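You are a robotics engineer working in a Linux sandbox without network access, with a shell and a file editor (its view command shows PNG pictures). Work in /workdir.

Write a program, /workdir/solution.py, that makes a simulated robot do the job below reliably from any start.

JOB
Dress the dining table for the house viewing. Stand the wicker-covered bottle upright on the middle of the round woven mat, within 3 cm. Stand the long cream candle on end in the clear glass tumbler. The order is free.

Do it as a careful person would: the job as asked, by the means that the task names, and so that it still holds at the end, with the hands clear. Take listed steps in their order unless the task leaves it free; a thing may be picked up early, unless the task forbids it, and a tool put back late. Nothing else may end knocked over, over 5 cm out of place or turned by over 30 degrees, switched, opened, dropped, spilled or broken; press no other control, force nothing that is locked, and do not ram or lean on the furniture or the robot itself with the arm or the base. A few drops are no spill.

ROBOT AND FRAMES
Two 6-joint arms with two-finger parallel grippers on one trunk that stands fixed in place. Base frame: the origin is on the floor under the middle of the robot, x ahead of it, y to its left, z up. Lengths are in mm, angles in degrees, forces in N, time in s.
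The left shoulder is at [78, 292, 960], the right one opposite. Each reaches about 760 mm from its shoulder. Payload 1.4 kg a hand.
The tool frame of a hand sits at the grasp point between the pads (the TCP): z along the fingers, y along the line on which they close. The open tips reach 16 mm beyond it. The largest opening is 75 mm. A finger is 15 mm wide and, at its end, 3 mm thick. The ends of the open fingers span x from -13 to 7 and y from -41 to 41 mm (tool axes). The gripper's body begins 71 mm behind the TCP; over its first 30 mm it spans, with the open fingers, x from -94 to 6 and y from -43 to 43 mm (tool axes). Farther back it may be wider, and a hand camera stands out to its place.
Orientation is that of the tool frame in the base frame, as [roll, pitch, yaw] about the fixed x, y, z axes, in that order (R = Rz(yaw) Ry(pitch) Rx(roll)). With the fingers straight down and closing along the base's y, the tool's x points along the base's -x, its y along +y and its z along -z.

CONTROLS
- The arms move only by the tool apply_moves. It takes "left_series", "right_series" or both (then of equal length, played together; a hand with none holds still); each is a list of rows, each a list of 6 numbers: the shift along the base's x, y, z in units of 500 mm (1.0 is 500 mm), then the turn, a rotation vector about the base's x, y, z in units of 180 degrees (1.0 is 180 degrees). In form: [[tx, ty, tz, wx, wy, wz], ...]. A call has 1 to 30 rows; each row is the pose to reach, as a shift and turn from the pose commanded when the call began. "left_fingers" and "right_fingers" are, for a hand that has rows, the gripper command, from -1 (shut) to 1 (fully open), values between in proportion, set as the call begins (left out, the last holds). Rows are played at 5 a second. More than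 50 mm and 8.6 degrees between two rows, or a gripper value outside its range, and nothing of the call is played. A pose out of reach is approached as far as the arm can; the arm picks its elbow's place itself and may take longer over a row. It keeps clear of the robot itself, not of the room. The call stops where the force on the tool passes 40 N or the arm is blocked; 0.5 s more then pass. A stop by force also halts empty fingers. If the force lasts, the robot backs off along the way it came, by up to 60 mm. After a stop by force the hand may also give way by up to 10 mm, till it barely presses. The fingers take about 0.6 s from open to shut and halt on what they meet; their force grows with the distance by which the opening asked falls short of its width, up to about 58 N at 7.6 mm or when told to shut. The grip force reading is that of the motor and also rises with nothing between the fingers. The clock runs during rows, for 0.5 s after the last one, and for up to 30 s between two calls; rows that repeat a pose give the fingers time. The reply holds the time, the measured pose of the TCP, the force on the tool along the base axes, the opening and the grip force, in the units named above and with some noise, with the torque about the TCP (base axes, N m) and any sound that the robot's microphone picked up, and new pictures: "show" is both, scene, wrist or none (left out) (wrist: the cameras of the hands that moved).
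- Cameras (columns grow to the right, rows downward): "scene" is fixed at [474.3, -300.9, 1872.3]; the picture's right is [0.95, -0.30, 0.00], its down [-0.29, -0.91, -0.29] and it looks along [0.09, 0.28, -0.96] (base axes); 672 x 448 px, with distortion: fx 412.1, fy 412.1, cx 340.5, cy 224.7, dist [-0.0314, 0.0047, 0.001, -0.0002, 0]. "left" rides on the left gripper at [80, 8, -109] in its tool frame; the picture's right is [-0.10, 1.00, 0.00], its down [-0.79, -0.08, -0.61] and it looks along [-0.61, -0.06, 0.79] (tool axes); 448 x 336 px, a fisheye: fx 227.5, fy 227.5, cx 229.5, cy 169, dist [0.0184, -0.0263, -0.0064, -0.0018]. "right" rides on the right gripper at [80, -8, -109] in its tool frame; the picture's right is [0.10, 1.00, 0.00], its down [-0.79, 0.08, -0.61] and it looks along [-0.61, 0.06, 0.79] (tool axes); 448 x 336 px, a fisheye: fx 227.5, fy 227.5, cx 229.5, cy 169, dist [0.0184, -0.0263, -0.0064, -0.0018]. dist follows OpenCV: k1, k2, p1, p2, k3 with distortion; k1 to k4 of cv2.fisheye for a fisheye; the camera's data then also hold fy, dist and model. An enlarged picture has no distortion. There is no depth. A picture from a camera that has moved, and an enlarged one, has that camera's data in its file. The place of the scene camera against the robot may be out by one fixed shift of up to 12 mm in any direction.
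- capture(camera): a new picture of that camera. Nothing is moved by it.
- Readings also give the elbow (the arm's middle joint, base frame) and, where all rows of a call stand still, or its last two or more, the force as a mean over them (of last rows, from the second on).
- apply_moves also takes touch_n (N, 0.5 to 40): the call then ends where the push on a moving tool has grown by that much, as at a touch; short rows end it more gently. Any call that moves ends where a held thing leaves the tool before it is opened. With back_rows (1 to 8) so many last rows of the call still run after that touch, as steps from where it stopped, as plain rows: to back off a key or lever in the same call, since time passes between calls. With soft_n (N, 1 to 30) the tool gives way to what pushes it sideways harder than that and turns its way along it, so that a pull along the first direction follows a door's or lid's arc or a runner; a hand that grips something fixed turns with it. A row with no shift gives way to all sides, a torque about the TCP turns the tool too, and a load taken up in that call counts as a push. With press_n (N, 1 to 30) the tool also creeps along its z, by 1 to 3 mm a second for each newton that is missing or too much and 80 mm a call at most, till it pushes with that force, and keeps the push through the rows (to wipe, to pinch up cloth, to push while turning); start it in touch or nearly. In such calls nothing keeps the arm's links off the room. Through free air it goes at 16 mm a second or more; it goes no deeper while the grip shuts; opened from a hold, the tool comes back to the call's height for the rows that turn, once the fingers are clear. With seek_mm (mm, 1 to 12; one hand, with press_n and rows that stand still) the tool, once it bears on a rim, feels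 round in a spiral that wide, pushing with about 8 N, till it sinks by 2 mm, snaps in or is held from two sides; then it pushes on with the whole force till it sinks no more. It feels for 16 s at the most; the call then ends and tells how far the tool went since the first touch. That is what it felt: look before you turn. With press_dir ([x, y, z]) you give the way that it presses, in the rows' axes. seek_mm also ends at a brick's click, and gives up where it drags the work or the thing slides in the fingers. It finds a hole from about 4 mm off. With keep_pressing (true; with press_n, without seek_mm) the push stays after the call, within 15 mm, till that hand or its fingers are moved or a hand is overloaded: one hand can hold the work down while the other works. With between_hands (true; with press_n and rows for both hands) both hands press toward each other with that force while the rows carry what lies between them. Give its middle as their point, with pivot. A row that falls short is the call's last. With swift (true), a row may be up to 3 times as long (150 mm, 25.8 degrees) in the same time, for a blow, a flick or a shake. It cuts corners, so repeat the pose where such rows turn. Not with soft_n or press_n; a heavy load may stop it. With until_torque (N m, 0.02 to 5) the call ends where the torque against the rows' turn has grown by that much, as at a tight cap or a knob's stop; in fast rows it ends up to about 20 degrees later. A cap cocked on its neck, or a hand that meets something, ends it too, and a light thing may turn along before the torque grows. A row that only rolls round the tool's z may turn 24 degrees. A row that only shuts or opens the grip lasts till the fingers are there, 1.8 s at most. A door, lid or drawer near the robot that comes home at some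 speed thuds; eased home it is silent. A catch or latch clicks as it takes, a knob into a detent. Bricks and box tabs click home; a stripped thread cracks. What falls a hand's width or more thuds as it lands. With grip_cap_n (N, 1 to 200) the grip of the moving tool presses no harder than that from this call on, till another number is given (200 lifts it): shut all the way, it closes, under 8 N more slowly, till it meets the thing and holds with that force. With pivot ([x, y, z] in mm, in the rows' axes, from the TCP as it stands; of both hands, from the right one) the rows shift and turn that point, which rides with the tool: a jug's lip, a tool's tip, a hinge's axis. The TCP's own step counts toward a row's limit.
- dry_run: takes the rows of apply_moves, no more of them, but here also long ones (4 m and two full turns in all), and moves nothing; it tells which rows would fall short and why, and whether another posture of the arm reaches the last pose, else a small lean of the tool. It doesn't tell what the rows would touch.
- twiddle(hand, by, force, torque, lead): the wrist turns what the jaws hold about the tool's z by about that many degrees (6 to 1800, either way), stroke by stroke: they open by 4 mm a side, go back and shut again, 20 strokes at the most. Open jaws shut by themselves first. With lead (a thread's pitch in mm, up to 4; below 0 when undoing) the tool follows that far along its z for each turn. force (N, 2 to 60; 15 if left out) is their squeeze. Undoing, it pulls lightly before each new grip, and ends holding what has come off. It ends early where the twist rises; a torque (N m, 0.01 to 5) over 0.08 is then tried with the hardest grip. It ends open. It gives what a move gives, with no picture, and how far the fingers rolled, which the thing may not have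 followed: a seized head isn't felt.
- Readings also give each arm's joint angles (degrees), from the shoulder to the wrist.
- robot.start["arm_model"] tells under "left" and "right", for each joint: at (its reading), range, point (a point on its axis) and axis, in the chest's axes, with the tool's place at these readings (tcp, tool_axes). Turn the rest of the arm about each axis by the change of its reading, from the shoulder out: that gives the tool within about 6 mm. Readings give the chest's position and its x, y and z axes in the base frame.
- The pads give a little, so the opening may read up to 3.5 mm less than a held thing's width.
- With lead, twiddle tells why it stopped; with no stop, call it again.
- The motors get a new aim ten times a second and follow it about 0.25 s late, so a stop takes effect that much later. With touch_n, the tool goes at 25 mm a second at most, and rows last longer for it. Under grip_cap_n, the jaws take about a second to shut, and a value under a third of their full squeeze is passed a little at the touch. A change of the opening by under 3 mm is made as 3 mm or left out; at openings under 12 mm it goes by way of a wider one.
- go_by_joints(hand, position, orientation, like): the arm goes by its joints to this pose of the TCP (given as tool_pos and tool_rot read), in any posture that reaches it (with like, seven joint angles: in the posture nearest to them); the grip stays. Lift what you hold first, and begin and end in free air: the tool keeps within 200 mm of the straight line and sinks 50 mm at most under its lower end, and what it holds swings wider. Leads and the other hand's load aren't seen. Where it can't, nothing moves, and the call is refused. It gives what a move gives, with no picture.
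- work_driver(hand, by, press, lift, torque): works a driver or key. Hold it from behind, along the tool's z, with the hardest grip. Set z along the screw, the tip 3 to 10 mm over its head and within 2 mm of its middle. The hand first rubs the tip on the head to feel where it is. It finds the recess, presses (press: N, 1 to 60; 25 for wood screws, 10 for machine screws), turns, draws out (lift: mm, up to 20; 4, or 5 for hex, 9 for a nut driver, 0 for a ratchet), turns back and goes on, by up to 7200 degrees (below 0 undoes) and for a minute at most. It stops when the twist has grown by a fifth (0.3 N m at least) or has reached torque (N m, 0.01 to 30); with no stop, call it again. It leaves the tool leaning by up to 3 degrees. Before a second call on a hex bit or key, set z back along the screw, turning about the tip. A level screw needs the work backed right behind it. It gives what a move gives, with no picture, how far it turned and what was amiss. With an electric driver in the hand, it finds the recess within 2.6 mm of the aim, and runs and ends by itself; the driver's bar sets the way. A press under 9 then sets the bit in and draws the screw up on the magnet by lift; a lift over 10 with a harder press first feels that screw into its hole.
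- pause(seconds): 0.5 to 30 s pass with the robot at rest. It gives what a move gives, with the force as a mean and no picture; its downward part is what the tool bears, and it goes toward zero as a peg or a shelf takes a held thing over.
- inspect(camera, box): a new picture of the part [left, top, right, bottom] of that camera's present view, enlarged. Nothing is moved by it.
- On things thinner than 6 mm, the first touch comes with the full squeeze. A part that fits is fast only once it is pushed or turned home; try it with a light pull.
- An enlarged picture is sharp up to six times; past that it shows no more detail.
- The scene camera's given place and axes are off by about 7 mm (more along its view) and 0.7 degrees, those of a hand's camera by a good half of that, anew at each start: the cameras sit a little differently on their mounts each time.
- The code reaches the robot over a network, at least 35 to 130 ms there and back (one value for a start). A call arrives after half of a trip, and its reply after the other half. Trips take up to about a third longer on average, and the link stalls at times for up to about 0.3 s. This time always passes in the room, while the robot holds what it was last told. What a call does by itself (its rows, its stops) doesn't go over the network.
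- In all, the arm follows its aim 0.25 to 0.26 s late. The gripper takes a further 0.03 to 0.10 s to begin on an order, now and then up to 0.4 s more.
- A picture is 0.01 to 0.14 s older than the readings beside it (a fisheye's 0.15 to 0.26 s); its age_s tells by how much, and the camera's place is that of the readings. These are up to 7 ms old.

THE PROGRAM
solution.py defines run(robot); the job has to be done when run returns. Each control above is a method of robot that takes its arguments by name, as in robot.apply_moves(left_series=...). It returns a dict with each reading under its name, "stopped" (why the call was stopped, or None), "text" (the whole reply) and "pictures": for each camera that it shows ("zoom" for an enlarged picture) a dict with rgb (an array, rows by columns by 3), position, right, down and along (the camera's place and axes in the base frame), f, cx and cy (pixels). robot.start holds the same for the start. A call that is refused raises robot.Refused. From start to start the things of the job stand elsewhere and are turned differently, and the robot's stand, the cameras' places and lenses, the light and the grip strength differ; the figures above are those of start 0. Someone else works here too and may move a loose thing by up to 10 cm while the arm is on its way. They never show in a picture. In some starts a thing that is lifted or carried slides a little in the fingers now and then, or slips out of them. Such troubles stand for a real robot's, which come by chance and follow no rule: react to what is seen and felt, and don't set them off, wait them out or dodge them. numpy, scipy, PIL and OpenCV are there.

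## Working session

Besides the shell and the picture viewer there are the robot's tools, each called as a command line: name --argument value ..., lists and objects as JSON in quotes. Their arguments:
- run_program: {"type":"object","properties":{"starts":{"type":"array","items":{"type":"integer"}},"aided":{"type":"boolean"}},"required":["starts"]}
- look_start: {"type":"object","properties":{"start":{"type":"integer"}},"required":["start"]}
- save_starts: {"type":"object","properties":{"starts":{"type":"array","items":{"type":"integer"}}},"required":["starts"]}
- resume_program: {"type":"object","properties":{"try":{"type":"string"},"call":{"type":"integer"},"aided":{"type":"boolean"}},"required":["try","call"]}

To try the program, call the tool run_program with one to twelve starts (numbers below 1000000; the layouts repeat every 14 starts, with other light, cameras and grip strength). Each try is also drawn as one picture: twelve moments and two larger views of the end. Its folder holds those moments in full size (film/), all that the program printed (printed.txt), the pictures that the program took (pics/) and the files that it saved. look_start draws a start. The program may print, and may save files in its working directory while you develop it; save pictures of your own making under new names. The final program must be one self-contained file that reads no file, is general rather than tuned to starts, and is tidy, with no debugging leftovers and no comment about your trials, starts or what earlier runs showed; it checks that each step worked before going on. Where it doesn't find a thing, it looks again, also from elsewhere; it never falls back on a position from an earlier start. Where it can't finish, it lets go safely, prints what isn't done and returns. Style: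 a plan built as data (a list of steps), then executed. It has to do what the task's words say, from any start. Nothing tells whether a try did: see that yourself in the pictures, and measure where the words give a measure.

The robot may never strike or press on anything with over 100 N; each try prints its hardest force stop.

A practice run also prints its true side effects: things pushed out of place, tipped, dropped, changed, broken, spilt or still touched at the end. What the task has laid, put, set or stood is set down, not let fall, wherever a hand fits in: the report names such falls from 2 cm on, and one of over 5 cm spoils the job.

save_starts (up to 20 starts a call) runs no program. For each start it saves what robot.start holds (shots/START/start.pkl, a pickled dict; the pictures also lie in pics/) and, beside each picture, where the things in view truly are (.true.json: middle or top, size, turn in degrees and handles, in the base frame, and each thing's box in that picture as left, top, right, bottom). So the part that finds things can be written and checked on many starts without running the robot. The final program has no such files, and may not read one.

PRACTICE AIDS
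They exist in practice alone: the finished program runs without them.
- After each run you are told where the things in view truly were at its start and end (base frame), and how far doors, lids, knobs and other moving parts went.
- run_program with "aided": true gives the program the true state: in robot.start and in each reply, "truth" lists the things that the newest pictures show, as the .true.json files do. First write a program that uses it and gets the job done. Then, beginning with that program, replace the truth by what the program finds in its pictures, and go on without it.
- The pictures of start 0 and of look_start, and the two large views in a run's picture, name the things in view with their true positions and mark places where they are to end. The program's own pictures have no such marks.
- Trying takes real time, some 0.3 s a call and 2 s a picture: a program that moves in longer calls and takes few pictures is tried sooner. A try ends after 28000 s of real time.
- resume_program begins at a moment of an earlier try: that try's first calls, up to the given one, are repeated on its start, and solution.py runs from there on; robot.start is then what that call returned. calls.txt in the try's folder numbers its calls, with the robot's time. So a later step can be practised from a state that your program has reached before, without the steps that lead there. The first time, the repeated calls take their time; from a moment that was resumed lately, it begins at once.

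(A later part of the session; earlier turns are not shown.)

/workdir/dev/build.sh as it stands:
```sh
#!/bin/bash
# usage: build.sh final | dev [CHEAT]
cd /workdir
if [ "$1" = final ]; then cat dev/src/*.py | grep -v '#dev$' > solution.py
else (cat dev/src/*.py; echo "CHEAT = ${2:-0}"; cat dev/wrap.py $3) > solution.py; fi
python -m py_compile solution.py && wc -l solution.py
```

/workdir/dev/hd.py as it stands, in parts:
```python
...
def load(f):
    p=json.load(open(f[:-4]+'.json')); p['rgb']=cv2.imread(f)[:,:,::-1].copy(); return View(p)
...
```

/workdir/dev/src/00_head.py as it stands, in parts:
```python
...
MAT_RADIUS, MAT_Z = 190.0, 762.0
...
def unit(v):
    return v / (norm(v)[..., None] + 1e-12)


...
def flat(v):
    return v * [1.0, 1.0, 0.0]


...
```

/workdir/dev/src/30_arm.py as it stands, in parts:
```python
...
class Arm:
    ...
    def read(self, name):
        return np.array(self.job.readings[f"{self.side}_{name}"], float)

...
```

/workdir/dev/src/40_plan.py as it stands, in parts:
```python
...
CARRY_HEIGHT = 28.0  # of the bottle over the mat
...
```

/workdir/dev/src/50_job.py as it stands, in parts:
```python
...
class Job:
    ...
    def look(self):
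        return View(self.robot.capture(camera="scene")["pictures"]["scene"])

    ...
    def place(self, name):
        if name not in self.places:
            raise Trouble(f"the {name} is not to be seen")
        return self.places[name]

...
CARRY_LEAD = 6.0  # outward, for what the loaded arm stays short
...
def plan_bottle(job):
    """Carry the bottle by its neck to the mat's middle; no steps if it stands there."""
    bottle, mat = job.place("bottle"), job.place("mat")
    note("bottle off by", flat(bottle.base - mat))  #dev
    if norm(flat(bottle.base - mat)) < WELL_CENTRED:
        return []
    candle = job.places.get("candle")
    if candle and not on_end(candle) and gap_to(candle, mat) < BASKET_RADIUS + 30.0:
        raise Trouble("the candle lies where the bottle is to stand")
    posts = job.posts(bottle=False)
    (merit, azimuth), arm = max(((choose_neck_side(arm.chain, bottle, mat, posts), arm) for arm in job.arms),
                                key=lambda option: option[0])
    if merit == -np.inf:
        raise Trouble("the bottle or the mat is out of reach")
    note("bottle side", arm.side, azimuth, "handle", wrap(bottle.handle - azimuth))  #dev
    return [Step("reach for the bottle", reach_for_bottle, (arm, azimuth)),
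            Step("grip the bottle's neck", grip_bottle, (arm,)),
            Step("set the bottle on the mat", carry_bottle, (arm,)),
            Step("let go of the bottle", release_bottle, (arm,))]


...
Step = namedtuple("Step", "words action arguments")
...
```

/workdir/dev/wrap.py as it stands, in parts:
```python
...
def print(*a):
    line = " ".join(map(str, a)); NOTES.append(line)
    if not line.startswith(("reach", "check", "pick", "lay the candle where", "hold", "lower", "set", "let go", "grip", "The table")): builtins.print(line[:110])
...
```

View /workdir/dev/m1.png

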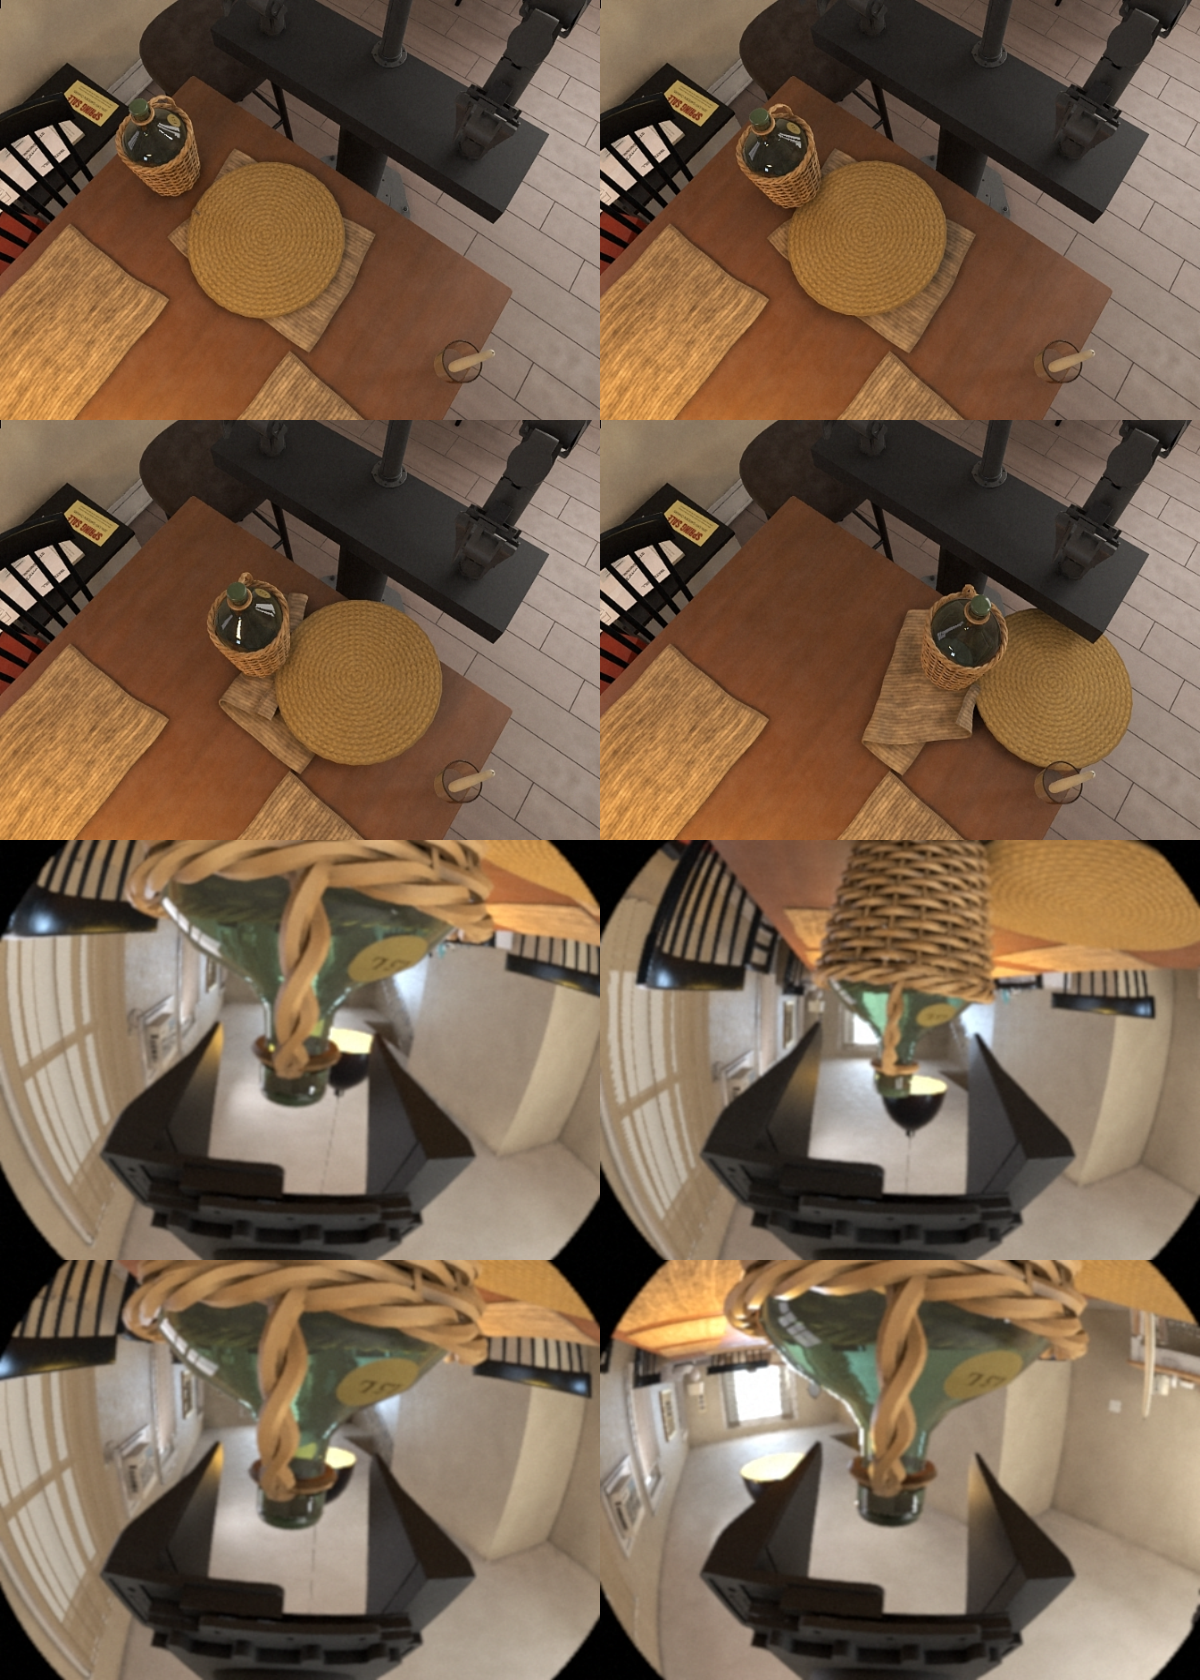

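run_program --starts '[1030,1031]' --aided true

```text
start 1030: the program ran to its end; ended at 125 s after 102 calls; force stops 0; side effects: none; picture: runs/045_start1030/film.png
truly, at the start (base frame, mm): wicker demijohn middle [499.0, -290.0, 883.0], turned -90.0 degrees; round seagrass mat middle [491.0, 8.0, 759.0], turned -91.0 degrees; dinner candle middle [422.0, 403.0, 761.0], turned 177.0 degrees; tumbler middle [479.0, 510.0, 796.0], turned -86.0 degrees; green stopper middle [500.0, -290.0, 1014.0], turned -90.0 degrees; woven place mat middle [498.0, 25.0, 752.0], its own corners [[359.0, -203.0, 753.0], [636.0, -184.0, 753.0], [640.0, 246.0, 753.0], [332.0, 219.0, 753.0]], 94% lying open
truly, at the end (base frame, mm): wicker demijohn middle [493.0, -2.0, 895.0], turned -60.0 degrees; round seagrass mat middle [491.0, 7.0, 759.0], turned -91.0 degrees; dinner candle middle [480.0, 515.0, 882.0], turned 144.0 degrees; tumbler middle [479.0, 510.0, 796.0], turned -86.0 degrees; green stopper middle [494.0, -1.0, 1027.0], turned -60.0 degrees

start 1031: the program ran to its end; ended at 140 s after 110 calls; force stops 0; side effects: none; picture: runs/045_start1031/film.png
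truly, at the start (base frame, mm): wicker demijohn middle [447.0, -392.0, 883.0], turned 152.0 degrees; round seagrass mat middle [541.0, -42.0, 759.0], turned -91.0 degrees; dinner candle middle [493.0, 290.0, 761.0], turned -176.0 degrees; tumbler middle [535.0, 403.0, 796.0], turned -79.0 degrees; green stopper middle [446.0, -393.0, 1014.0], turned 152.0 degrees; padded stool middle [115.0, -625.0, 331.0], turned -98.0 degrees; woven place mat middle [548.0, -24.0, 752.0], its own corners [[408.0, -252.0, 753.0], [689.0, -232.0, 753.0], [689.0, 198.0, 753.0], [382.0, 169.0, 753.0]], 94% lying open
truly, at the end (base frame, mm): wicker demijohn middle [541.0, -35.0, 895.0], turned 162.0 degrees; round seagrass mat middle [541.0, -42.0, 759.0], turned -91.0 degrees; dinner candle middle [536.0, 404.0, 882.0], turned 135.0 degrees; tumbler middle [535.0, 403.0, 796.0], turned -79.0 degrees; green stopper middle [541.0, -36.0, 1027.0], turned 162.0 degrees
```

```bash
cd /workdir && cat dev/x_lift.py dev/x_side.py | head -80; ls shots | head -50; sed -n 88,100p runs/044_start1030/calls.txt; grep -l "held thing left" runs/*/printed.txt runs/*/notes.txt 2>/dev/null | cut -d/ -f2 | sort -u | tr '\n' ' '
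```

```text
# lift experiment: end the carry after ROWS rows and read the truth
_carry = carry_bottle
class Done(Exception): pass
def carry_bottle(job, arm):
    play = arm.play; start = arm.position
    def cut(poses, opening=None):
        poses = poses[:8] + poses[7:8] * 1
        positions, axes = (np.array(part) for part in zip(*poses))
        turns = Rotation.from_matrix(axes @ arm.commanded[1].T).as_rotvec() / np.pi
        r = job.robot.apply_moves(**{f"{arm.side}_series": np.hstack([(positions - arm.commanded[0]) / 500, turns]).tolist()}, show="scene")
        t = T("demi")
        builtins.print("LIFT reach %.0f ff %.0f read dz %.1f" % (norm(flat(start - arm.chain.base)), poses[-1][0][2] - start[2], r[arm.side + "_tool_pos"][2] - start[2]), "lag0 %.1f" % (arm.commanded[0][2] - start[2]), t["foot_top_z"], t["tilt"], t["centre"], r["stopped"])
        raise Done
    arm.play = cut
    _carry(job, arm)
_run2 = run
def run(robot):
    try: _run2(robot)
    except Done: pass
# side view of the neck grip from the left hand
class Done(Exception): pass
_reach = reach_for_bottle
SIDE = {}
def side_view(job):
    neck = job.place("bottle").base + NECK_HEIGHT * UP
    v = job.arms[0].look(); return v, job.zoom(v, drum(SIDE.get("neck", neck) - 20 * heading(0.0), 75.0, (-50.0, 50.0)))
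def reach_for_bottle(job, arm, azimuth):
    left = job.arms[0]; neck = job.place("bottle").base + NECK_HEIGHT * UP
    best = None
    for dx, dy, az, dip in product((0, -40, -80, -120, -160), (220, 260, 300), (-90, -80, -70), (20, 30)):
        q = left.chain.joints(neck + vec(dx, dy, 15), aim(float(az), float(dip)))
        m = min(left.chain.margin(q), 10) - 0.03 * abs(dx) - 0.01 * dy
        if best is None or m > best[0]: best = m, q
    left.travel(best[1], job.posts())
    n = sight_neck(job, left, neck, True); n = sight_neck(job, left, n.point)
    SIDE.update(neck=n.point, up=n.up, az=azimuth)
    _reach(job, arm, azimuth)
_grip = grip_bottle
def grip_bottle(job, arm):
    _grip(job, arm)
    v, z = side_view(job)
    n, up, h = SIDE["neck"], SIDE["up"], heading(SIDE["az"])
    h = unit(h - dot(h, up) * up); y = np.cross(up, h)
    a, b = np.meshgrid(np.arange(50, -110, -0.3), np.arange(55, -45, -0.3))
    im = np.nan_to_num(np.exp(z.colour(n + a[..., None] * h + b[..., None] * up + 21 * y)) - 10)
    im = (im * 1.8).clip(0, 255).astype(np.uint8)[:, :, ::-1].copy()
    for k in range(-100, 51, 10): im[::5, int((50 - k) / 0.3)] = (0, 255, 255) if k == 0 else (0, 0, 255)
    for k in range(-40, 51, 10): im[int((55 - k) / 0.3), ::5] = (0, 255, 255) if k == 0 else (0, 0, 255)
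    cv2.imwrite("side.png", im)
    raise Done
_run2 = run
def run(robot):
    try: _run2(robot)
    except Done: pass
0
1
10
11
12
13
14
15
16
17
18
19
2
20
21
22
23
24
25
26
27
28
29
3
30
31
32
33
34
35
36
37
38
39
4
40
41
42
43
44
45
46
47
48
49
5
50
51
52
53
88 104.6 s apply_moves
89 104.7 s capture
90 104.9 s inspect
91 106.7 s apply_moves
92 107.7 s apply_moves
93 109.8 s apply_moves
94 113.4 s apply_moves
95 114.6 s apply_moves
96 116.6 s apply_moves
97 118.3 s apply_moves
98 121.4 s apply_moves
99 121.5 s capture
100 121.7 s inspect
007_start5 012_start11 013_start11 013_start5 020_start1 021_start55 028_start1 028_start5 028_start9 031_start102 031_start111 033_start134 033_start137 033_start138 033_start141 034_start138 034_start142 038_start1015 044_start1030 044_start1031 
```

save_starts --starts '[1030,1031]'

```text
shots/1030: start.pkl, pics/000_scene.true.json, pics/000_right.true.json, pics/000_left.true.json
shots/1031: start.pkl, pics/000_scene.true.json, pics/000_right.true.json, pics/000_left.true.json
```

```bash
cd /workdir && for d in 031_start102 031_start111 033_start134 033_start137 033_start138 033_start141 034_start138 034_start142 038_start1015; do echo == $d; grep -E "STOPPED|TRUE (demi|seagrass|stopper)|landed|opening|bottle side" runs/$d/notes.txt | cut -c1-130; done | grep -v "TRUE stopper"; grep -h "LIFT" runs/*/printed.txt | cut -c1-160
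```

```text
== 031_start102
   #3 t7       TRUE demi [434.0, -386.0, 883.0] 46.00 0 [750.0, 1016.0]
   #3 t7       TRUE seagrass [541.0, -42.0, 759.0] -91.00 0 [756.0, 762.0]
   #127 t155 bottle side right -28.14 handle -4.86
   #141 t176 opening 36.80
   #142 t178 STOPPED stopped in row 9 (right hand): the held thing left the tool; the commanded pose is now the measured one
   #147 t187       TRUE demi [417.0, -389.0, 883.0] 47.00 0 [750.0, 1016.0]
   #150 t187 bottle side right -33.26 handle 0.26
   #165 t207 opening 36.70
   #166 t214 landed [-3.1 -1.5 13.2] heading 28.07 36.70
   #170 t222       TRUE demi [540.0, -38.0, 895.0] 109.00 0 [762.0, 1028.0]
== 031_start111
   #3 t6       TRUE demi [452.0, -325.0, 883.0] -63.00 0 [750.0, 1016.0]
   #3 t6       TRUE seagrass [460.0, 70.0, 759.0] 179.00 0 [755.0, 763.0]
   #81 t92 bottle side right 31.23 handle -175.23
   #93 t111 opening 37.10
   #94 t113 STOPPED stopped in row 10 (right hand): the held thing left the tool; the commanded pose is now the measured one
   #99 t122       TRUE demi [448.0, -323.0, 883.0] -63.00 0 [750.0, 1016.0]
   #102 t122 bottle side right 31.54 handle -175.54
   #114 t141 opening 38.00
   #115 t143 STOPPED stopped in row 10 (right hand): the held thing left the tool; the commanded pose is now the measured one
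   #120 t152       TRUE demi [443.0, -317.0, 883.0] -65.00 0 [750.0, 1016.0]
   #123 t152 bottle side right 28.25 handle -175.25
   #135 t170 opening 37.20
   #136 t177 landed [-1.5  1.3 12.7] heading 43.15 37.20
   #140 t186       TRUE demi [454.0, 84.0, 895.0] -49.00 0 [762.0, 1028.0]
   #140 t186       TRUE seagrass [462.0, 70.0, 759.0] 179.00 0 [755.0, 763.0]
== 033_start134
   #3 t6       TRUE demi [499.0, -290.0, 883.0] -90.00 0 [750.0, 1016.0]
   #3 t6       TRUE seagrass [491.0, 8.0, 759.0] -91.00 0 [756.0, 762.0]
   #97 t113 bottle side right 10.20 handle 175.80
   #108 t131 bottle side right 1.32 handle -175.32
   #126 t153 opening 38.10
   #127 t156 STOPPED stopped in row 13 (right hand): the held thing left the tool; the commanded pose is now the measured one
   #132 t164       TRUE demi [485.0, -235.0, 889.0] -82.00 6 [746.0, 1032.0]
   #132 t164       TRUE seagrass [488.0, 19.0, 759.0] -91.00 0 [756.0, 762.0]
   #135 t164 bottle side right 6.75 handle -174.75
   #155 t186 opening 37.10
   #156 t193 landed [-1.9  0.4 11.7] heading 39.28 34.30
   #160 t200       TRUE demi [465.0, 38.0, 895.0] -50.00 0 [762.0, 1028.0]
   #163 t200 bottle side right 51.86 handle -174.86
   #180 t222 opening 37.10
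   #181 t229 landed [-1.6 -1.5  1.4] heading 38.29 37.10
   #185 t236       TRUE demi [482.0, 8.0, 895.0] -63.00 0 [762.0, 1028.0]
   #185 t236       TRUE seagrass [489.0, 22.0, 759.0] -91.00 0 [756.0, 762.0]
== 033_start137
   #3 t7       TRUE demi [599.0, -340.0, 883.0] -90.00 0 [750.0, 1016.0]
   #3 t7       TRUE seagrass [591.0, -42.0, 759.0] -91.00 0 [756.0, 762.0]
   #219 t271 bottle side right 7.69 handle -175.69
   #230 t287 bottle side right 3.87 handle -174.87
   #241 t304 opening 37.40
   #242 t307 STOPPED stopped in row 10 (right hand): the held thing left the tool; the commanded pose is now the measured one
   #247 t315       TRUE demi [584.0, -340.0, 883.0] -91.00 0 [750.0, 1016.0]
   #250 t315 bottle side right 1.80 handle -175.80
   #262 t333 opening 38.20
   #263 t340 landed [-1.3 -0.3 14.4] heading 26.14 37.20
   #267 t347       TRUE demi [583.0, -51.0, 895.0] -73.00 0 [762.0, 1028.0]
== 033_start138
   #3 t6       TRUE demi [418.0, -350.0, 883.0] 98.00 0 [750.0, 1016.0]
   #3 t6       TRUE seagrass [491.0, -42.0, 759.0] -91.00 0 [756.0, 762.0]
   #193 t216 bottle side right 5.67 handle 15.33
   #204 t231 bottle side right 19.03 handle -1.03
   #216 t248 opening 37.00
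   #217 t255 landed [-0.8 -0.4 21.8] heading 31.46 35.50
   #221 t263       TRUE demi [525.0, -18.0, 895.0] 108.00 0 [762.0, 1028.0]
   #221 t263       TRUE seagrass [493.0, -41.0, 759.0] -91.00 0 [756.0, 762.0]
   #224 t263 bottle side right 32.70 handle -5.70
   #236 t282 opening 36.10
   #237 t286 STOPPED stopped in row 17 (right hand): the held thing left the tool; the commanded pose is now the measured one
   #242 t294       TRUE demi [514.0, -46.0, 895.0] 112.00 0 [762.0, 1028.0]
   #245 t294 bottle side right 30.72 handle 2.28
   #257 t312 opening 36.70
   #258 t319 landed [ 3.6  0.6 25.5] heading 30.93 38.00
   #262 t328       TRUE demi [498.0, -41.0, 895.0] 109.00 0 [762.0, 1028.0]
== 033_start141
   #3 t6       TRUE demi [412.0, -342.0, 883.0] -93.00 0 [750.0, 1016.0]
   #3 t6       TRUE seagrass [541.0, 8.0, 759.0] -91.00 0 [756.0, 762.0]
   #149 t184 bottle side right 11.99 handle 174.01
   #160 t203 bottle side right 11.32 handle 174.68
   #174 t223 opening 36.40
   #175 t226 STOPPED stopped in row 13 (right hand): the held thing left the tool; the commanded pose is now the measured one
   #180 t235       TRUE demi [409.0, -289.0, 883.0] -93.00 0 [750.0, 1016.0]
   #183 t235 bottle side right 11.63 handle 174.37
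   #195 t256 bottle side right 11.63 handle 174.37
   #211 t276 opening 36.30
   #212 t282 landed [-2.1 -2.  14.5] heading 33.89 36.30
   #216 t290       TRUE demi [542.0, 4.0, 895.0] -70.00 0 [762.0, 1028.0]
== 034_start138
   #3 t6       TRUE demi [418.0, -350.0, 883.0] 98.00 0 [750.0, 1016.0]
   #3 t6       TRUE seagrass [491.0, -42.0, 759.0] -91.00 0 [756.0, 762.0]
   #154 t172 bottle side right 19.01 handle 1.99
   #166 t188 opening 36.70
   #167 t191 STOPPED stopped in row 10 (right hand): the held thing left the tool; the commanded pose is now the measured one
   #172 t199       TRUE demi [406.0, -341.0, 883.0] 95.00 0 [750.0, 1016.0]
   #175 t199 bottle side right 20.06 handle -5.06
   #187 t216 opening 36.50
   #188 t220 STOPPED stopped in row 16 (right hand): the held thing left the tool; the commanded pose is now the measured one
   #193 t228       TRUE demi [419.0, -217.0, 895.0] 93.00 1 [759.0, 1030.0]
   #196 t228 bottle side right -12.35 handle 27.35
   #211 t246 opening 36.90
   #212 t253 landed [-4.2 -1.8  5. ] heading 31.76 36.90
   #216 t261       TRUE demi [486.0, -33.0, 895.0] 136.00 0 [762.0, 1028.0]
   #216 t261       TRUE seagrass [493.0, -42.0, 759.0] -90.00 0 [756.0, 762.0]
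== 034_start142
   #3 t7       TRUE demi [499.0, -290.0, 883.0] -90.00 0 [750.0, 1016.0]
   #3 t7       TRUE seagrass [443.0, 8.0, 759.0] 175.00 0 [756.0, 762.0]
   #149 t190 bottle side right 3.34 handle -177.34
   #160 t207 opening 37.10
   #161 t210 STOPPED stopped in row 14 (right hand): the held thing left the tool; the commanded pose is now the measured one
   #166 t219       TRUE demi [483.0, -238.0, 889.0] -81.00 6 [748.0, 1030.0]
   #166 t219       TRUE seagrass [442.0, 14.0, 759.0] 176.00 0 [755.0, 762.0]
   #169 t219 bottle side right 10.34 handle -175.34
   #183 t237 opening 37.40
   #184 t240 STOPPED stopped in row 11 (right hand): the held thing left the tool; the commanded pose is now the measured one
   #189 t248       TRUE demi [476.0, -242.0, 883.0] -80.00 0 [750.0, 1016.0]
   #192 t248 bottle side right 14.11 handle -176.11
   #206 t267 opening 37.10
   #207 t274 landed [-1.   0.7 22.8] heading 40.17 35.50
   #211 t282       TRUE demi [434.0, 16.0, 895.0] -57.00 0 [762.0, 1028.0]
== 038_start1015
   #3 t7       TRUE demi [524.0, -376.0, 883.0] 83.00 0 [750.0, 1016.0]
   #3 t7       TRUE seagrass [576.0, 8.0, 759.0] 1.00 0 [756.0, 762.0]
   #96 t102 bottle side right -10.40 handle 13.40
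   #107 t117 opening 36.80
   #108 t120 STOPPED stopped in row 10 (right hand): the held thing left the tool; the commanded pose is now the measured one
   #113 t128       TRUE demi [519.0, -358.0, 883.0] 82.00 0 [750.0, 1016.0]
   #116 t128 bottle side right -8.16 handle 11.16
   #128 t144 opening 38.60
   #129 t151 landed [-1.7 -1.2 13. ] heading 31.48 38.30
   #133 t160       TRUE demi [575.0, 14.0, 895.0] 122.00 0 [762.0, 1028.0]
LIFT reach 596 ff 169 read dz 7.7 lag0 -5.6 [748.0, 1032.0] 7 [624.0, -338.0, 890.0] stopped in row 9 (right hand): the arm was blocked; the commanded pose is n
LIFT reach 339 ff 128 read dz 124.4 lag0 0.8 [750.0, 1016.0] 0 [404.0, -340.0, 883.0] stopped in row 9 (right hand): the held thing left the tool; the commanded
LIFT reach 529 ff 157 read dz 2.0 lag0 -5.4 [750.0, 1017.0] 0 [583.0, -337.0, 883.0] stopped in row 9 (right hand): the arm was blocked; the commanded pose is n
LIFT reach 364 ff 109 read dz 39.4 lag0 -2.1 [783.0, 1055.0] 1 [415.0, -349.0, 919.0] None
LIFT reach 449 ff 145 read dz 43.1 lag0 1.1 [788.0, 1057.0] 1 [494.0, -290.0, 923.0] None
LIFT reach 389 ff 120 read dz 39.6 lag0 2.6 [784.0, 1054.0] 1 [447.0, -340.0, 919.0] None
LIFT reach 404 ff 112 read dz 41.2 lag0 2.2 [786.0, 1058.0] 1 [432.0, -385.0, 922.0] None
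LIFT reach 506 ff 152 read dz 156.0 lag0 -9.5 [750.0, 1016.0] 0 [535.0, -339.0, 883.0] stopped in row 9 (right hand): the held thing left the tool; the commande
LIFT reach 478 ff 150 read dz 0.8 lag0 1.3 [749.0, 1019.0] 1 [509.0, -372.0, 884.0] stopped in row 9 (right hand): the arm was blocked; the commanded pose is no
LIFT reach 400 ff 109 read dz 109.3 lag0 -1.4 [750.0, 1016.0] 0 [451.0, -395.0, 883.0] stopped in row 9 (right hand): the held thing left the tool; the commande
```

```bash
cd /workdir && cat > dev/x_resume.py <<'EOF'
# resume: rebuild what robot.start holds
_run3 = run
def run(robot):
    if "arm_model" not in robot.start or robot.start["time"] > 1:
        first = pickle.loads(ARM_MODEL)
        s = dict(robot.pause(seconds=0.5)); c = robot.capture(camera="scene")
        s["pictures"] = c["pictures"]; s["truth"] = c.get("truth"); s["arm_model"] = first
        class R:
            start = s; Refused = robot.Refused
            def __getattr__(self, n): return getattr(robot, n)
        return _run3(R())
    return _run3(robot)
EOF
python - <<'EOF'
import pickle
s=pickle.load(open('/workdir/shots/1030/start.pkl','rb'))
open('/workdir/dev/x_model1030.py','w').write("ARM_MODEL = %r\n"%pickle.dumps(s['arm_model']))
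print(s['arm_model']['right'])
EOF
sed -i 's#cat dev/wrap.py \$3#cat dev/wrap.py "${@:3}"#' dev/build.sh; dev/build.sh dev 1 dev/x_model1030.py dev/x_resume.py
```

```text
{'at': [-0.22, 7.59, 0.0, 118.6, 53.23, 90.16, -0.37], 'range': [[-148.0, 173.0], [-88.0, 118.0], [0.0, 0.0], [2.0, 175.0], [-88.0, 88.0], [2.0, 178.0], [-118.0, 118.0]], 'point': [[60.0, -300.0, -40.9], [80.0, -300.1, 0.0], [80.0, -300.1, 0.0], [114.9, -300.2, 261.7], [348.0, -301.1, 165.4], [388.3, -301.2, 91.8], [349.1, -301.2, 56.1]], 'axis': [[0.0, 0.0, 1.0], [0.0038, 1.0, 0.0], [0.0, 0.0, 0.0], [0.0038, 1.0, 0.0], [0.0038, 1.0, 0.0], [-0.9999, 0.0038, -0.01], [0.0099, -0.0028, -0.9999]], 'slides': [False, False, False, False, False, False, False], 'tcp': [306.4, -301.7, -75.3], 'tool_axes': [[-0.9999, -0.0026, -0.0099], [-0.0026, 1.0, -0.0029], [0.0099, -0.0028, -0.9999]]}
1605 solution.py
```

resume_program --try "044_start1030" --call 98 --aided true

```text
start 1030: the program ran to its end; ended at 342 s after 201 calls; force stops 0; side effects: demijohn/cap was pushed out of place; round mat was pushed out of place; tumbler was pushed out of place; placemat was pushed out of place; demijohn/cap came off; picture: runs/047_start1030/film.png
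truly, at the start (base frame, mm): wicker demijohn middle [499.0, -290.0, 883.0], turned -90.0 degrees; round seagrass mat middle [491.0, 8.0, 759.0], turned -91.0 degrees; dinner candle middle [422.0, 403.0, 761.0], turned 177.0 degrees; tumbler middle [479.0, 510.0, 796.0], turned -86.0 degrees; green stopper middle [500.0, -290.0, 1014.0], turned -90.0 degrees; woven place mat middle [498.0, 25.0, 752.0], its own corners [[359.0, -203.0, 753.0], [636.0, -184.0, 753.0], [640.0, 246.0, 753.0], [332.0, 219.0, 753.0]], 94% lying open
truly, at the end (base frame, mm): wicker demijohn middle [314.0, 258.0, 894.0], turned -80.0 degrees; round seagrass mat middle [308.0, 528.0, 755.0], turned -91.0 degrees; dinner candle middle [534.0, 543.0, 882.0], turned 119.0 degrees; tumbler middle [535.0, 539.0, 796.0], turned -112.0 degrees; woven place mat middle [426.0, 220.0, 757.0], its own corners [[217.0, 209.0, 770.0], [446.0, 313.0, 778.0], [652.0, 238.0, 753.0], [334.0, 229.0, 753.0]], 61% lying open
trouble: the bottle may have been moved
trouble: the bottle is not to be seen
trouble: the bottle is not to be seen
trouble: the bottle is not to be seen
Not done: the bottle stands on the middle of the mat
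```

```bash
cd /workdir && grep -v "fingers\|spot\|in tumbler" runs/047_start1030/notes.txt | cut -c1-150 | head -70
```

```text
   #1 t122       TRUE candle [479.0, 515.0, 882.0] 145.00 92 [761.0, 1003.0]
   #1 t122       TRUE demi [491.0, -231.0, 886.0] -83.00 3 [749.0, 1024.0]
   #1 t122       TRUE tumbler [479.0, 510.0, 796.0] -86.00 0 [750.0, 842.0]
   #1 t122       TRUE seagrass [489.0, 10.0, 773.0] -91.00 5 [755.0, 792.0]
   #1 t122       TRUE stopper [493.0, -237.0, 1018.0] -83.00 3 [1002.0, 1033.0]
   #4 t122 bottle off by [   6.  -248.4   -0. ]
   #4 t122 bottle side right 11.60 handle -176.60
reach for the bottle
   #7 t129 neck [ 483.1 -230.2 1037.6] [-3.  -1.5] 0.70 [-0.8 -1.7 55.6]
   #10 t133 neck [ 484.3 -231.5 1030.8] [-2.8 -1.8] 0.74 [ 1.2 -1.3 -6.7]
   #15 t138 neck [ 483.8 -231.8 1025.9] [-7.8 -2.9] 0.72 [-0.6 -0.3 -5. ]
   #19 t141 neck [ 480.3 -232.4 1025. ] [-7.8 -3.1] 0.76 [-3.5 -0.6 -0.9]
   #21 t144 at neck [-0.4  0.6 -1.4]
grip the bottle's neck
   #22 t146 opening 38.40
set the bottle on the mat
   #23 t153 landed [-1.1 -6.   9.8] heading 36.79 37.60
let go of the bottle
   #27 t160       TRUE demi [480.0, -13.0, 892.0] -64.00 4 [751.0, 1032.0]
   #27 t160       TRUE seagrass [405.0, 222.0, 786.0] -73.00 6 [762.0, 810.0]
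   #27 t160       TRUE stopper [483.0, -22.0, 1023.0] -64.00 4 [1007.0, 1039.0]
   #30 t160 bottle off by [  85.2 -253.4   -0. ]
   #30 t160 bottle side right 34.54 handle 175.46
reach for the bottle
   #33 t166 neck [ 465.7   -7.4 1041.7] [-7.3 -9.5] 0.70 [-6.9  8.7 59.7]
   #36 t171 neck [ 470.5   -7.2 1035.3] [-5.3 -6.4] 0.72 [ 4.8  0.3 -6.4]
   #41 t176 neck [ 473.5   -7.3 1029. ] [ -8.8 -10.9] 0.75 [ 3.  -0.2 -6.3]
   #45 t178 neck [ 474.8   -7.  1029.7] [ -9.6 -11.2] 0.76 [1.4 0.3 0.7]
   #47 t182 at neck [-0.1 -0.2 -1.6]
grip the bottle's neck
   #48 t184 opening 37.20
set the bottle on the mat
   #49 t190 landed [ 8.  -6.5 26.1] heading 56.89 37.20
let go of the bottle
   #53 t199       TRUE candle [484.0, 519.0, 882.0] 142.00 92 [761.0, 1003.0]
   #53 t199       TRUE demi [376.0, 213.0, 901.0] -61.00 7 [757.0, 1045.0]
   #53 t199       TRUE tumbler [484.0, 514.0, 796.0] -88.00 0 [750.0, 842.0]
   #53 t199       TRUE seagrass [279.0, 420.0, 758.0] -66.00 2 [745.0, 771.0]
   #53 t199       TRUE stopper [371.0, 229.0, 1033.0] -28.00 7 [1016.0, 1050.0]
   #56 t199 bottle off by [  80.2 -197.    -0. ]
   #56 t199 bottle side left -37.79 handle -73.21
reach for the bottle
   #59 t207 neck [395.4 211.  986.2] [5.4 4.4] 0.56 [ 41.6 -27.5   4.2]
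trouble: the bottle may have been moved
   #64 t218       TRUE candle [492.0, 526.0, 882.0] 136.00 92 [761.0, 1003.0]
   #64 t218       TRUE demi [352.0, 234.0, 900.0] -62.00 12 [750.0, 1051.0]
   #64 t218       TRUE tumbler [492.0, 521.0, 796.0] -95.00 0 [750.0, 842.0]
   #64 t218       TRUE seagrass [281.0, 443.0, 758.0] -71.00 5 [733.0, 782.0]
   #64 t218       TRUE stopper [453.0, 40.0, 921.0] -39.00 20 [900.0, 942.0]
   #72 t227       TRUE candle [502.0, 531.0, 882.0] 137.00 92 [761.0, 1003.0]
   #72 t227       TRUE demi [338.0, 241.0, 898.0] -67.00 11 [748.0, 1048.0]
   #72 t227       TRUE tumbler [503.0, 527.0, 796.0] -95.00 0 [750.0, 842.0]
   #72 t227       TRUE seagrass [287.0, 461.0, 764.0] -76.00 6 [739.0, 789.0]
trouble: the bottle is not to be seen
   #98 t248       TRUE candle [534.0, 543.0, 882.0] 120.00 92 [761.0, 1003.0]
   #98 t248       TRUE demi [314.0, 258.0, 894.0] -80.00 2 [757.0, 1031.0]
   #98 t248       TRUE tumbler [535.0, 539.0, 796.0] -112.00 0 [750.0, 842.0]
   #98 t248       TRUE seagrass [308.0, 527.0, 756.0] -91.00 4 [739.0, 772.0]
trouble: the bottle is not to be seen
trouble: the bottle is not to be seen
Not done: the bottle stands on the middle of the mat
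```

```bash
cd /workdir && python - <<'EOF'
import pickle,re,glob,numpy as np
np.set_printoptions(suppress=True,precision=1,linewidth=200)
for d in "031_start102 031_start111 033_start134 033_start137 033_start138 033_start141 034_start138 034_start142 038_start1015".split():
    try: tr=pickle.load(open(f'runs/{d}/trace.pkl','rb'))
    except Exception as e: print(d,e); continue
    byn={t[0]:t for t in tr}
    for l in open(f'runs/{d}/notes.txt'):
        if 'held thing left' in l:
            n=int(re.search(r'#(\d+)',l).group(1)); a,b,c=byn[n-1],byn[n],byn[n+1]
            print(d,re.search(r'row \d+',l).group(0),'open',a[7],b[7],c[7],'dpos',b[4]-a[4],'F',b[8])
n=0;m=0
for f in sorted(glob.glob('runs/0[2-4]*/notes.txt')):
    t=open(f).read()
    k=t.count('set the bottle on the mat'); s=t.count('held thing left')
    if k: n+=1; m+=s>0
print(n,m)
for f in sorted(glob.glob('runs/0[3-4]*/notes.txt')):
    L=open(f).read().split('\n')
    o=[(re.search(r'opening ([\d.]+)',l).group(1)) for l in L if ' opening ' in l]
    e=[l.split()[-1]+'/'+re.search(r'(-?[\d.]+) *\]',l).group(1) if 'landed' in l else 'SLIP' for l in L if 'landed' in l or 'held thing left' in l]
    if o: print(f.split('/')[1][:3]+'_'+f.split('/')[1][9:],' '.join(a+'>'+b for a,b in zip(o,e)),end=' | ')
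EOF
```

```text
031_start102 row 9 open 36.8 0.0 0.0 dpos [ 15.4  15.1 122.1] F [-0.3 -0.1  0.8]Traceback (most recent call last):
  File "<stdin>", line 9, in <module>
AttributeError: 'NoneType' object has no attribute 'group'
```

```bash
cd /workdir && python - <<'EOF'
import cv2, numpy as np
d='/workdir/runs/044_start1030/pics/'
a=cv2.imread(d+'117_scene.png'); a=cv2.resize(a[100:280,130:330],None,fx=3.3,fy=3.3,interpolation=cv2.INTER_CUBIC)
b=cv2.imread(d+'122_right.png'); b=cv2.resize(b[0:180,200:400],None,fx=3.3,fy=3.3,interpolation=cv2.INTER_CUBIC)[::-1,::-1]
cv2.imwrite('/workdir/dev/m1.png',np.hstack([a,b]))
EOF
```

```text
(no output)
```

View /workdir/dev/m1.png

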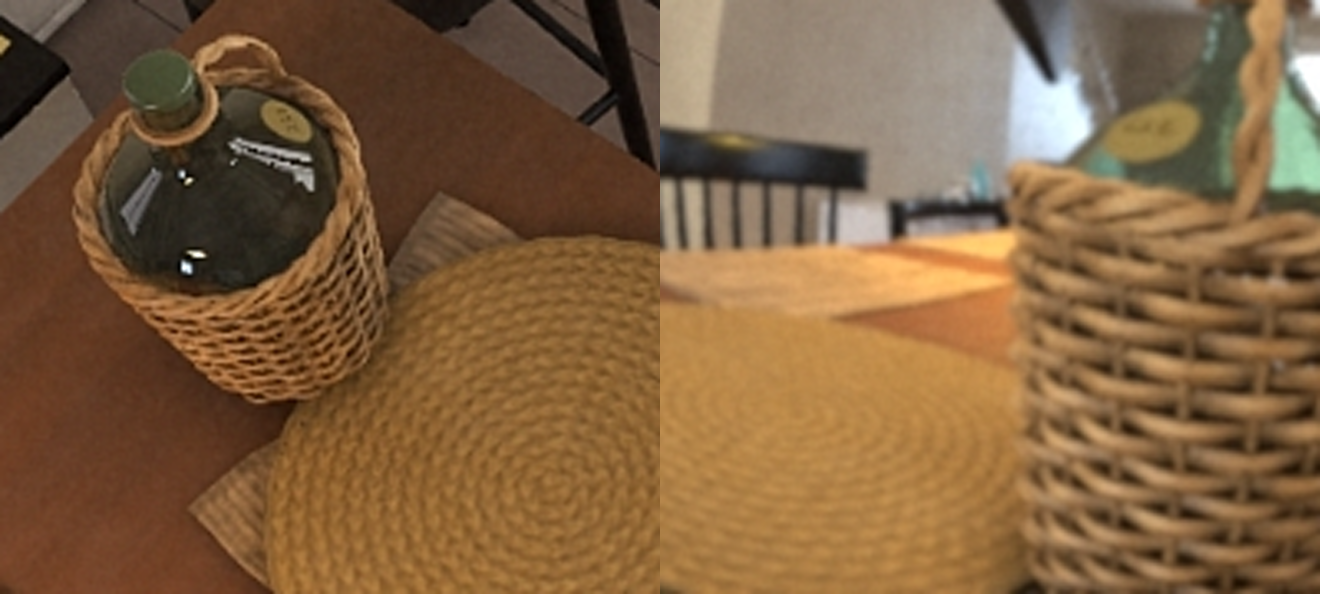

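```bash
cd /workdir && python - <<'EOF'
import pickle,re,glob,numpy as np
np.set_printoptions(suppress=True,precision=1,linewidth=200)
for d in "031_start102 031_start111 033_start134 033_start137 033_start138 033_start141 034_start138 034_start142 038_start1015".split():
    try: tr=pickle.load(open(f'runs/{d}/trace.pkl','rb'))
    except Exception as e: print(d,e); continue
    byn={t[0]:t for t in tr}
    for l in open(f'runs/{d}/notes.txt'):
        if 'held thing left' in l and 'STOPPED' in l:
            n=int(re.search(r'#(\d+)',l).group(1)); a,b,c=byn[n-1],byn[n],byn[n+1]
            print(d,re.search(r'row \d+',l).group(0),'open',a[7],b[7],c[7],'dpos',b[4]-a[4],'F',b[8])
n=0;m=0
for f in sorted(glob.glob('runs/0[2-4]*/notes.txt')):
    t=open(f).read()
    k=t.count('set the bottle on the mat'); s=t.count('held thing left')
    if k: n+=1; m+=s>0
print(n,m)
for f in sorted(glob.glob('runs/0[3-4]*/notes.txt')):
    L=open(f).read().split('\n')
    o=[(re.search(r'opening ([\d.]+)',l).group(1)) for l in L if re.search(r't\d+ opening ',l)]
    e=[l.split()[-1][:4] if 'landed' in l else 'SLIP' for l in L if 'landed' in l or ('held thing left' in l and 'STOPPED' in l)]
    if o: print(f.split('/')[1][1:3]+'_'+f.split('/')[1][9:],' '.join(a[:4]+'>'+b for a,b in zip(o,e)),end=' | ')
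EOF
```

```text
031_start102 row 9 open 36.8 0.0 0.0 dpos [ 15.4  15.1 122.1] F [-0.3 -0.1  0.8]
031_start111 row 10 open 37.1 0.0 0.0 dpos [ 15.3  61.6 118.9] F [ 0.2 -1.4 -0.5]
031_start111 row 10 open 38.0 0.0 0.0 dpos [ 14.   61.6 117.7] F [ 1.5 -0.5  0.8]
033_start134 row 13 open 38.1 0.0 0.0 dpos [-19.6 123.3 141.4] F [ 0.  -0.7  0.4]
033_start137 row 10 open 37.4 0.0 0.0 dpos [ 12.8  51.7 154.8] F [-1.3 -0.1  0.8]
033_start138 row 17 open 36.1 0.0 0.0 dpos [-16.1 -15.1 134.8] F [-0.5  0.5 -0.9]
033_start141 row 13 open 36.4 0.0 0.0 dpos [ 37.8 146.3 132.4] F [ 0.2  0.6 -0.1]
034_start138 row 10 open 36.7 0.0 0.0 dpos [ 20.6  39.7 112.8] F [ 0.  -1.2 -0.3]
034_start138 row 16 open 36.5 0.0 0.0 dpos [ 59.1 181.9 133. ] F [-2.5 -2.3 -0.3]
034_start142 row 14 open 37.1 0.0 0.0 dpos [-15.6 127.9 137.7] F [ 1.9 -1.   0.1]
034_start142 row 11 open 37.4 0.0 0.0 dpos [ -2.4  59.7 141.5] F [-1.3 -1.1  2.4]
038_start1015 row 10 open 36.8 0.0 0.0 dpos [ 16.3  58.7 145. ] F [-1.1 -0.8  1.1]
104 12
30_12  | 30_15  | 30_19  | 30_2  | 30_4  | 30_6  | 30_7  | 30_9  | 31_100 37.4>37.1 | 31_101 37.9>37.9 | 31_102 36.8>SLIP 36.7>36.7 | 31_103 36.8>36.8 | 31_104 37.1>36.5 | 31_105 37.8>37.4 | 31_106 37.8>37.6 | 31_107 36.5>36.5 | 31_108 37.8>37.6 36.4>36.2 | 31_109 36.9>36.9 | 31_110 37.0>37.0 | 31_111 37.1>SLIP 38.0>SLIP 37.2>37.2 | 32_112 37.1>37.1 | 32_113 36.5>36.5 | 32_126 37.8>37.2 | 32_127 36.6>35.5 | 32_128 38.2>37.4 | 32_129 38.1>38.1 | 32_130 36.8>36.8 | 32_131 37.0>37.0 | 32_132 37.5>37.2 | 32_133 37.0>36.8 | 32_134 38.1>38.1 | 32_135 37.4>37.0 | 33_134 38.1>SLIP 37.1>34.3 37.1>37.1 | 33_136 37.2>37.2 36.4>35.6 | 33_137 37.4>SLIP 38.2>37.2 | 33_138 37.0>35.5 36.1>SLIP 36.7>38.0 | 33_139 36.9>36.9 37.2>37.2 | 33_140 37.0>37.0 37.3>37.3 | 33_141 36.4>SLIP 36.3>36.3 | 33_142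 37.1>35.8 36.8>36.8 | 34_134 38.1>38.1 | 34_138 36.7>SLIP 36.5>SLIP 36.9>36.9 | 34_139 36.9>36.9 | 34_142 37.1>SLIP 37.4>SLIP 37.1>35.5 | 34_143 37.4>37.4 | 34_144 37.4>37.4 | 34_145 36.9>36.9 | 34_146 37.6>37.4 | 34_147 37.2>36.9 | 34_148 36.9>34.8 38.2>38.2 | 34_149 36.9>36.7 | 34_150 37.4>37.4 | 35_151 37.2>37.0 | 35_152 37.1>37.1 | 35_153 36.5>36.5 37.4>37.4 | 35_154 37.3>37.0 | 35_155 36.6>36.4 37.5>37.4 | 35_156 36.7>35.9 | 35_157 38.0>37.6 | 35_158 37.2>37.2 | 36_151 38.2>38.2 | 36_153 38.1>37.8 37.4>37.4 | 36_155 36.3>35.2 37.4>36.9 | 36_157 37.0>37.0 | 36_158 37.2>37.2 | 36_159 37.2>37.0 | 38_1011  | 38_1015 36.8>SLIP 38.6>38.3 | 39_168 36.8>36.8 36.8>36.4 | 39_173 37.5>37.4 | 39_174 36.7>36.7 | 39_176 36.8>35.7 37.1>37.1 | 39_177 37.4>37.4 | 39_178 37.8>37.8 36.2>36.2 | 39_179 38.4>37.4 | 39_180 37.1>37.1 | 39_181 37.2>37.2 | 39_191 36.8>36.0 37.1>36.0 | 39_194 37.3>37.2 | 39_205 37.2>37.0 | 40_192 36.7>36.7 | 40_206 36.5>34.3 36.2>36.2 | 40_219 37.1>37.1 37.1>36.9 | 40_220 37.1>37.1 | 40_233 36.3>36.2 36.6>36.5 | 40_247 37.1>37.2 | 42_1011 37.8>37.2 | 42_1015 36.8>36.0 | 42_142 36.8>36.8 | 42_224 37.1>37.1 | 42_252 37.2>36.9 | 42_267 36.8>37.1 | 42_268 37.2>37.2 | 42_269 37.1>37.1 | 45_1030 37.8>37.8 | 45_1031 36.6>36.5 | 47_1030 38.4>37.6 37.2>37.2 | 
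```

```bash
cd /workdir && cp -r dev/src dev/src_044 && python - <<'EOF'
p='dev/src/50_job.py'; s=open(p).read()
s=s.replace('''def carry_bottle(job, arm):
    """Take up the weight, carry the bottle low over the table and hand the weight to the mat, all in one move."""
    bottle, mat = job.place("bottle"), job.place("mat")
    start, axes = arm.position, arm.axes
    way = flat(mat - bottle.base) + CARRY_LEAD * unit(flat(mat - arm.chain.base))
    high, low = MAT_Z - bottle.base[2] + CARRY_HEIGHT, MAT_Z - bottle.base[2] - 2.0
''','''def carry_bottle(job, arm, goal):
    """Take up the weight, carry the bottle low over the table and set the weight down at the goal, all in one move."""
    bottle = job.place("bottle")
    start, axes = arm.position, arm.axes
    way = flat(goal - bottle.base) + CARRY_LEAD * unit(flat(goal - arm.chain.base))
    high, low = MAT_Z - bottle.base[2] + CARRY_HEIGHT, goal[2] - bottle.base[2] - 2.0
''')
s=s.replace('Step("set the bottle on the mat", carry_bottle, (arm,))','Step("set the bottle on the mat", carry_bottle, (arm, mat))')
open(p,'w').write(s)
EOF
cat > dev/x_out.py <<'EOF'
class Done(Exception): pass
_carry = carry_bottle
def carry_bottle(job, arm, goal):
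    b = job.place("bottle").base
    _carry(job, arm, b + 40 * unit(flat(b - goal))); job.look()
_rel = release_bottle
def release_bottle(job, arm):
    _rel(job, arm); job.look(); job.robot.pause(seconds=10); job.look(); raise Done
_run2 = run
def run(robot):
    try: _run2(robot)
    except Done: pass
EOF
dev/build.sh dev 1 dev/x_model1030.py dev/x_resume.py dev/x_out.py; grep -n "apply_moves" runs/044_start1031/calls.txt | sed -n 55,75p; ls runs/044_start1031/pics | grep scene.png
```

```text
1617 solution.py
69:69 79.0 s apply_moves
70:70 79.8 s apply_moves
71:71 80.6 s apply_moves
72:72 81.4 s apply_moves
73:73 82.2 s apply_moves
74:74 83.2 s apply_moves
77:77 86.3 s apply_moves
78:78 87.3 s apply_moves
81:81 91.8 s apply_moves
82:82 93.6 s apply_moves
83:83 95.4 s apply_moves
84:84 101.6 s apply_moves
89:89 107.7 s apply_moves
92:92 112.0 s apply_moves
95:95 114.4 s apply_moves
98:98 116.8 s apply_moves
99:99 117.8 s apply_moves
100:100 120.0 s apply_moves
101:101 124.3 s apply_moves
102:102 125.6 s apply_moves
103:103 127.6 s apply_moves
000_scene.png
004_scene.png
012_scene.png
039_scene.png
044_scene.png
088_scene.png
092_scene.png
100_scene.png
125_scene.png
147_scene.png
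168_scene.png
```

resume_program --try "044_start1030" --call 98 --aided true

```text
start 1030: the program ran to its end; ended at 164 s after 26 calls; force stops 0; side effects: round mat was pushed out of place; picture: runs/048_start1030/film.png
truly, at the start (base frame, mm): wicker demijohn middle [499.0, -290.0, 883.0], turned -90.0 degrees; round seagrass mat middle [491.0, 8.0, 759.0], turned -91.0 degrees; dinner candle middle [422.0, 403.0, 761.0], turned 177.0 degrees; tumbler middle [479.0, 510.0, 796.0], turned -86.0 degrees; green stopper middle [500.0, -290.0, 1014.0], turned -90.0 degrees; woven place mat middle [498.0, 25.0, 752.0], its own corners [[359.0, -203.0, 753.0], [636.0, -184.0, 753.0], [640.0, 246.0, 753.0], [332.0, 219.0, 753.0]], 94% lying open
truly, at the end (base frame, mm): wicker demijohn middle [486.0, -271.0, 886.0], turned -85.0 degrees; round seagrass mat middle [496.0, -28.0, 774.0], turned -94.0 degrees; dinner candle middle [479.0, 515.0, 882.0], turned 145.0 degrees; tumbler middle [479.0, 510.0, 796.0], turned -86.0 degrees; green stopper middle [485.0, -278.0, 1017.0], turned -85.0 degrees; woven place mat middle [499.0, -8.0, 752.0], its own corners [[338.0, -231.0, 753.0], [634.0, -228.0, 753.0], [657.0, 206.0, 753.0], [345.0, 204.0, 753.0]], 99% lying open
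```

```bash
cd /workdir && grep -E "TRUE (demi|sea)|landed|trouble" $(ls -d runs/*_start1030 | tail -1)/notes.txt | cut -c1-150
```

```text
   #1 t122       TRUE demi [491.0, -231.0, 886.0] -83.00 3 [749.0, 1024.0]
   #1 t122       TRUE seagrass [489.0, 10.0, 773.0] -91.00 5 [755.0, 792.0]
   #18 t149 landed [-3.7 -2.1 -2.1] heading 3.14 37.60
   #19 t149       TRUE demi [489.0, -270.0, 887.0] -85.00 2 [749.0, 1024.0]
   #19 t149       TRUE seagrass [498.0, -29.0, 783.0] -94.00 7 [751.0, 815.0]
   #22 t153       TRUE demi [486.0, -271.0, 886.0] -85.00 3 [748.0, 1024.0]
   #22 t153       TRUE seagrass [496.0, -28.0, 774.0] -94.00 5 [754.0, 794.0]
```

```bash
cd /workdir && sed -n 98,110p runs/044_start1031/calls.txt; python - <<'EOF'
import pickle
s=pickle.load(open('/workdir/shots/1031/start.pkl','rb'))
open('/workdir/dev/x_model1031.py','w').write("ARM_MODEL = %r\n"%pickle.dumps(s['arm_model']))
EOF
dev/build.sh dev 1 dev/x_model1031.py dev/x_resume.py
```

```text
98 116.8 s apply_moves
99 117.8 s apply_moves
100 120.0 s apply_moves
101 124.3 s apply_moves
102 125.6 s apply_moves
103 127.6 s apply_moves
104 129.6 s apply_moves
105 132.9 s apply_moves
106 133.0 s capture
107 133.4 s inspect
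108 134.1 s inspect
109 134.4 s inspect
110 139.1 s apply_moves
1605 solution.py
```

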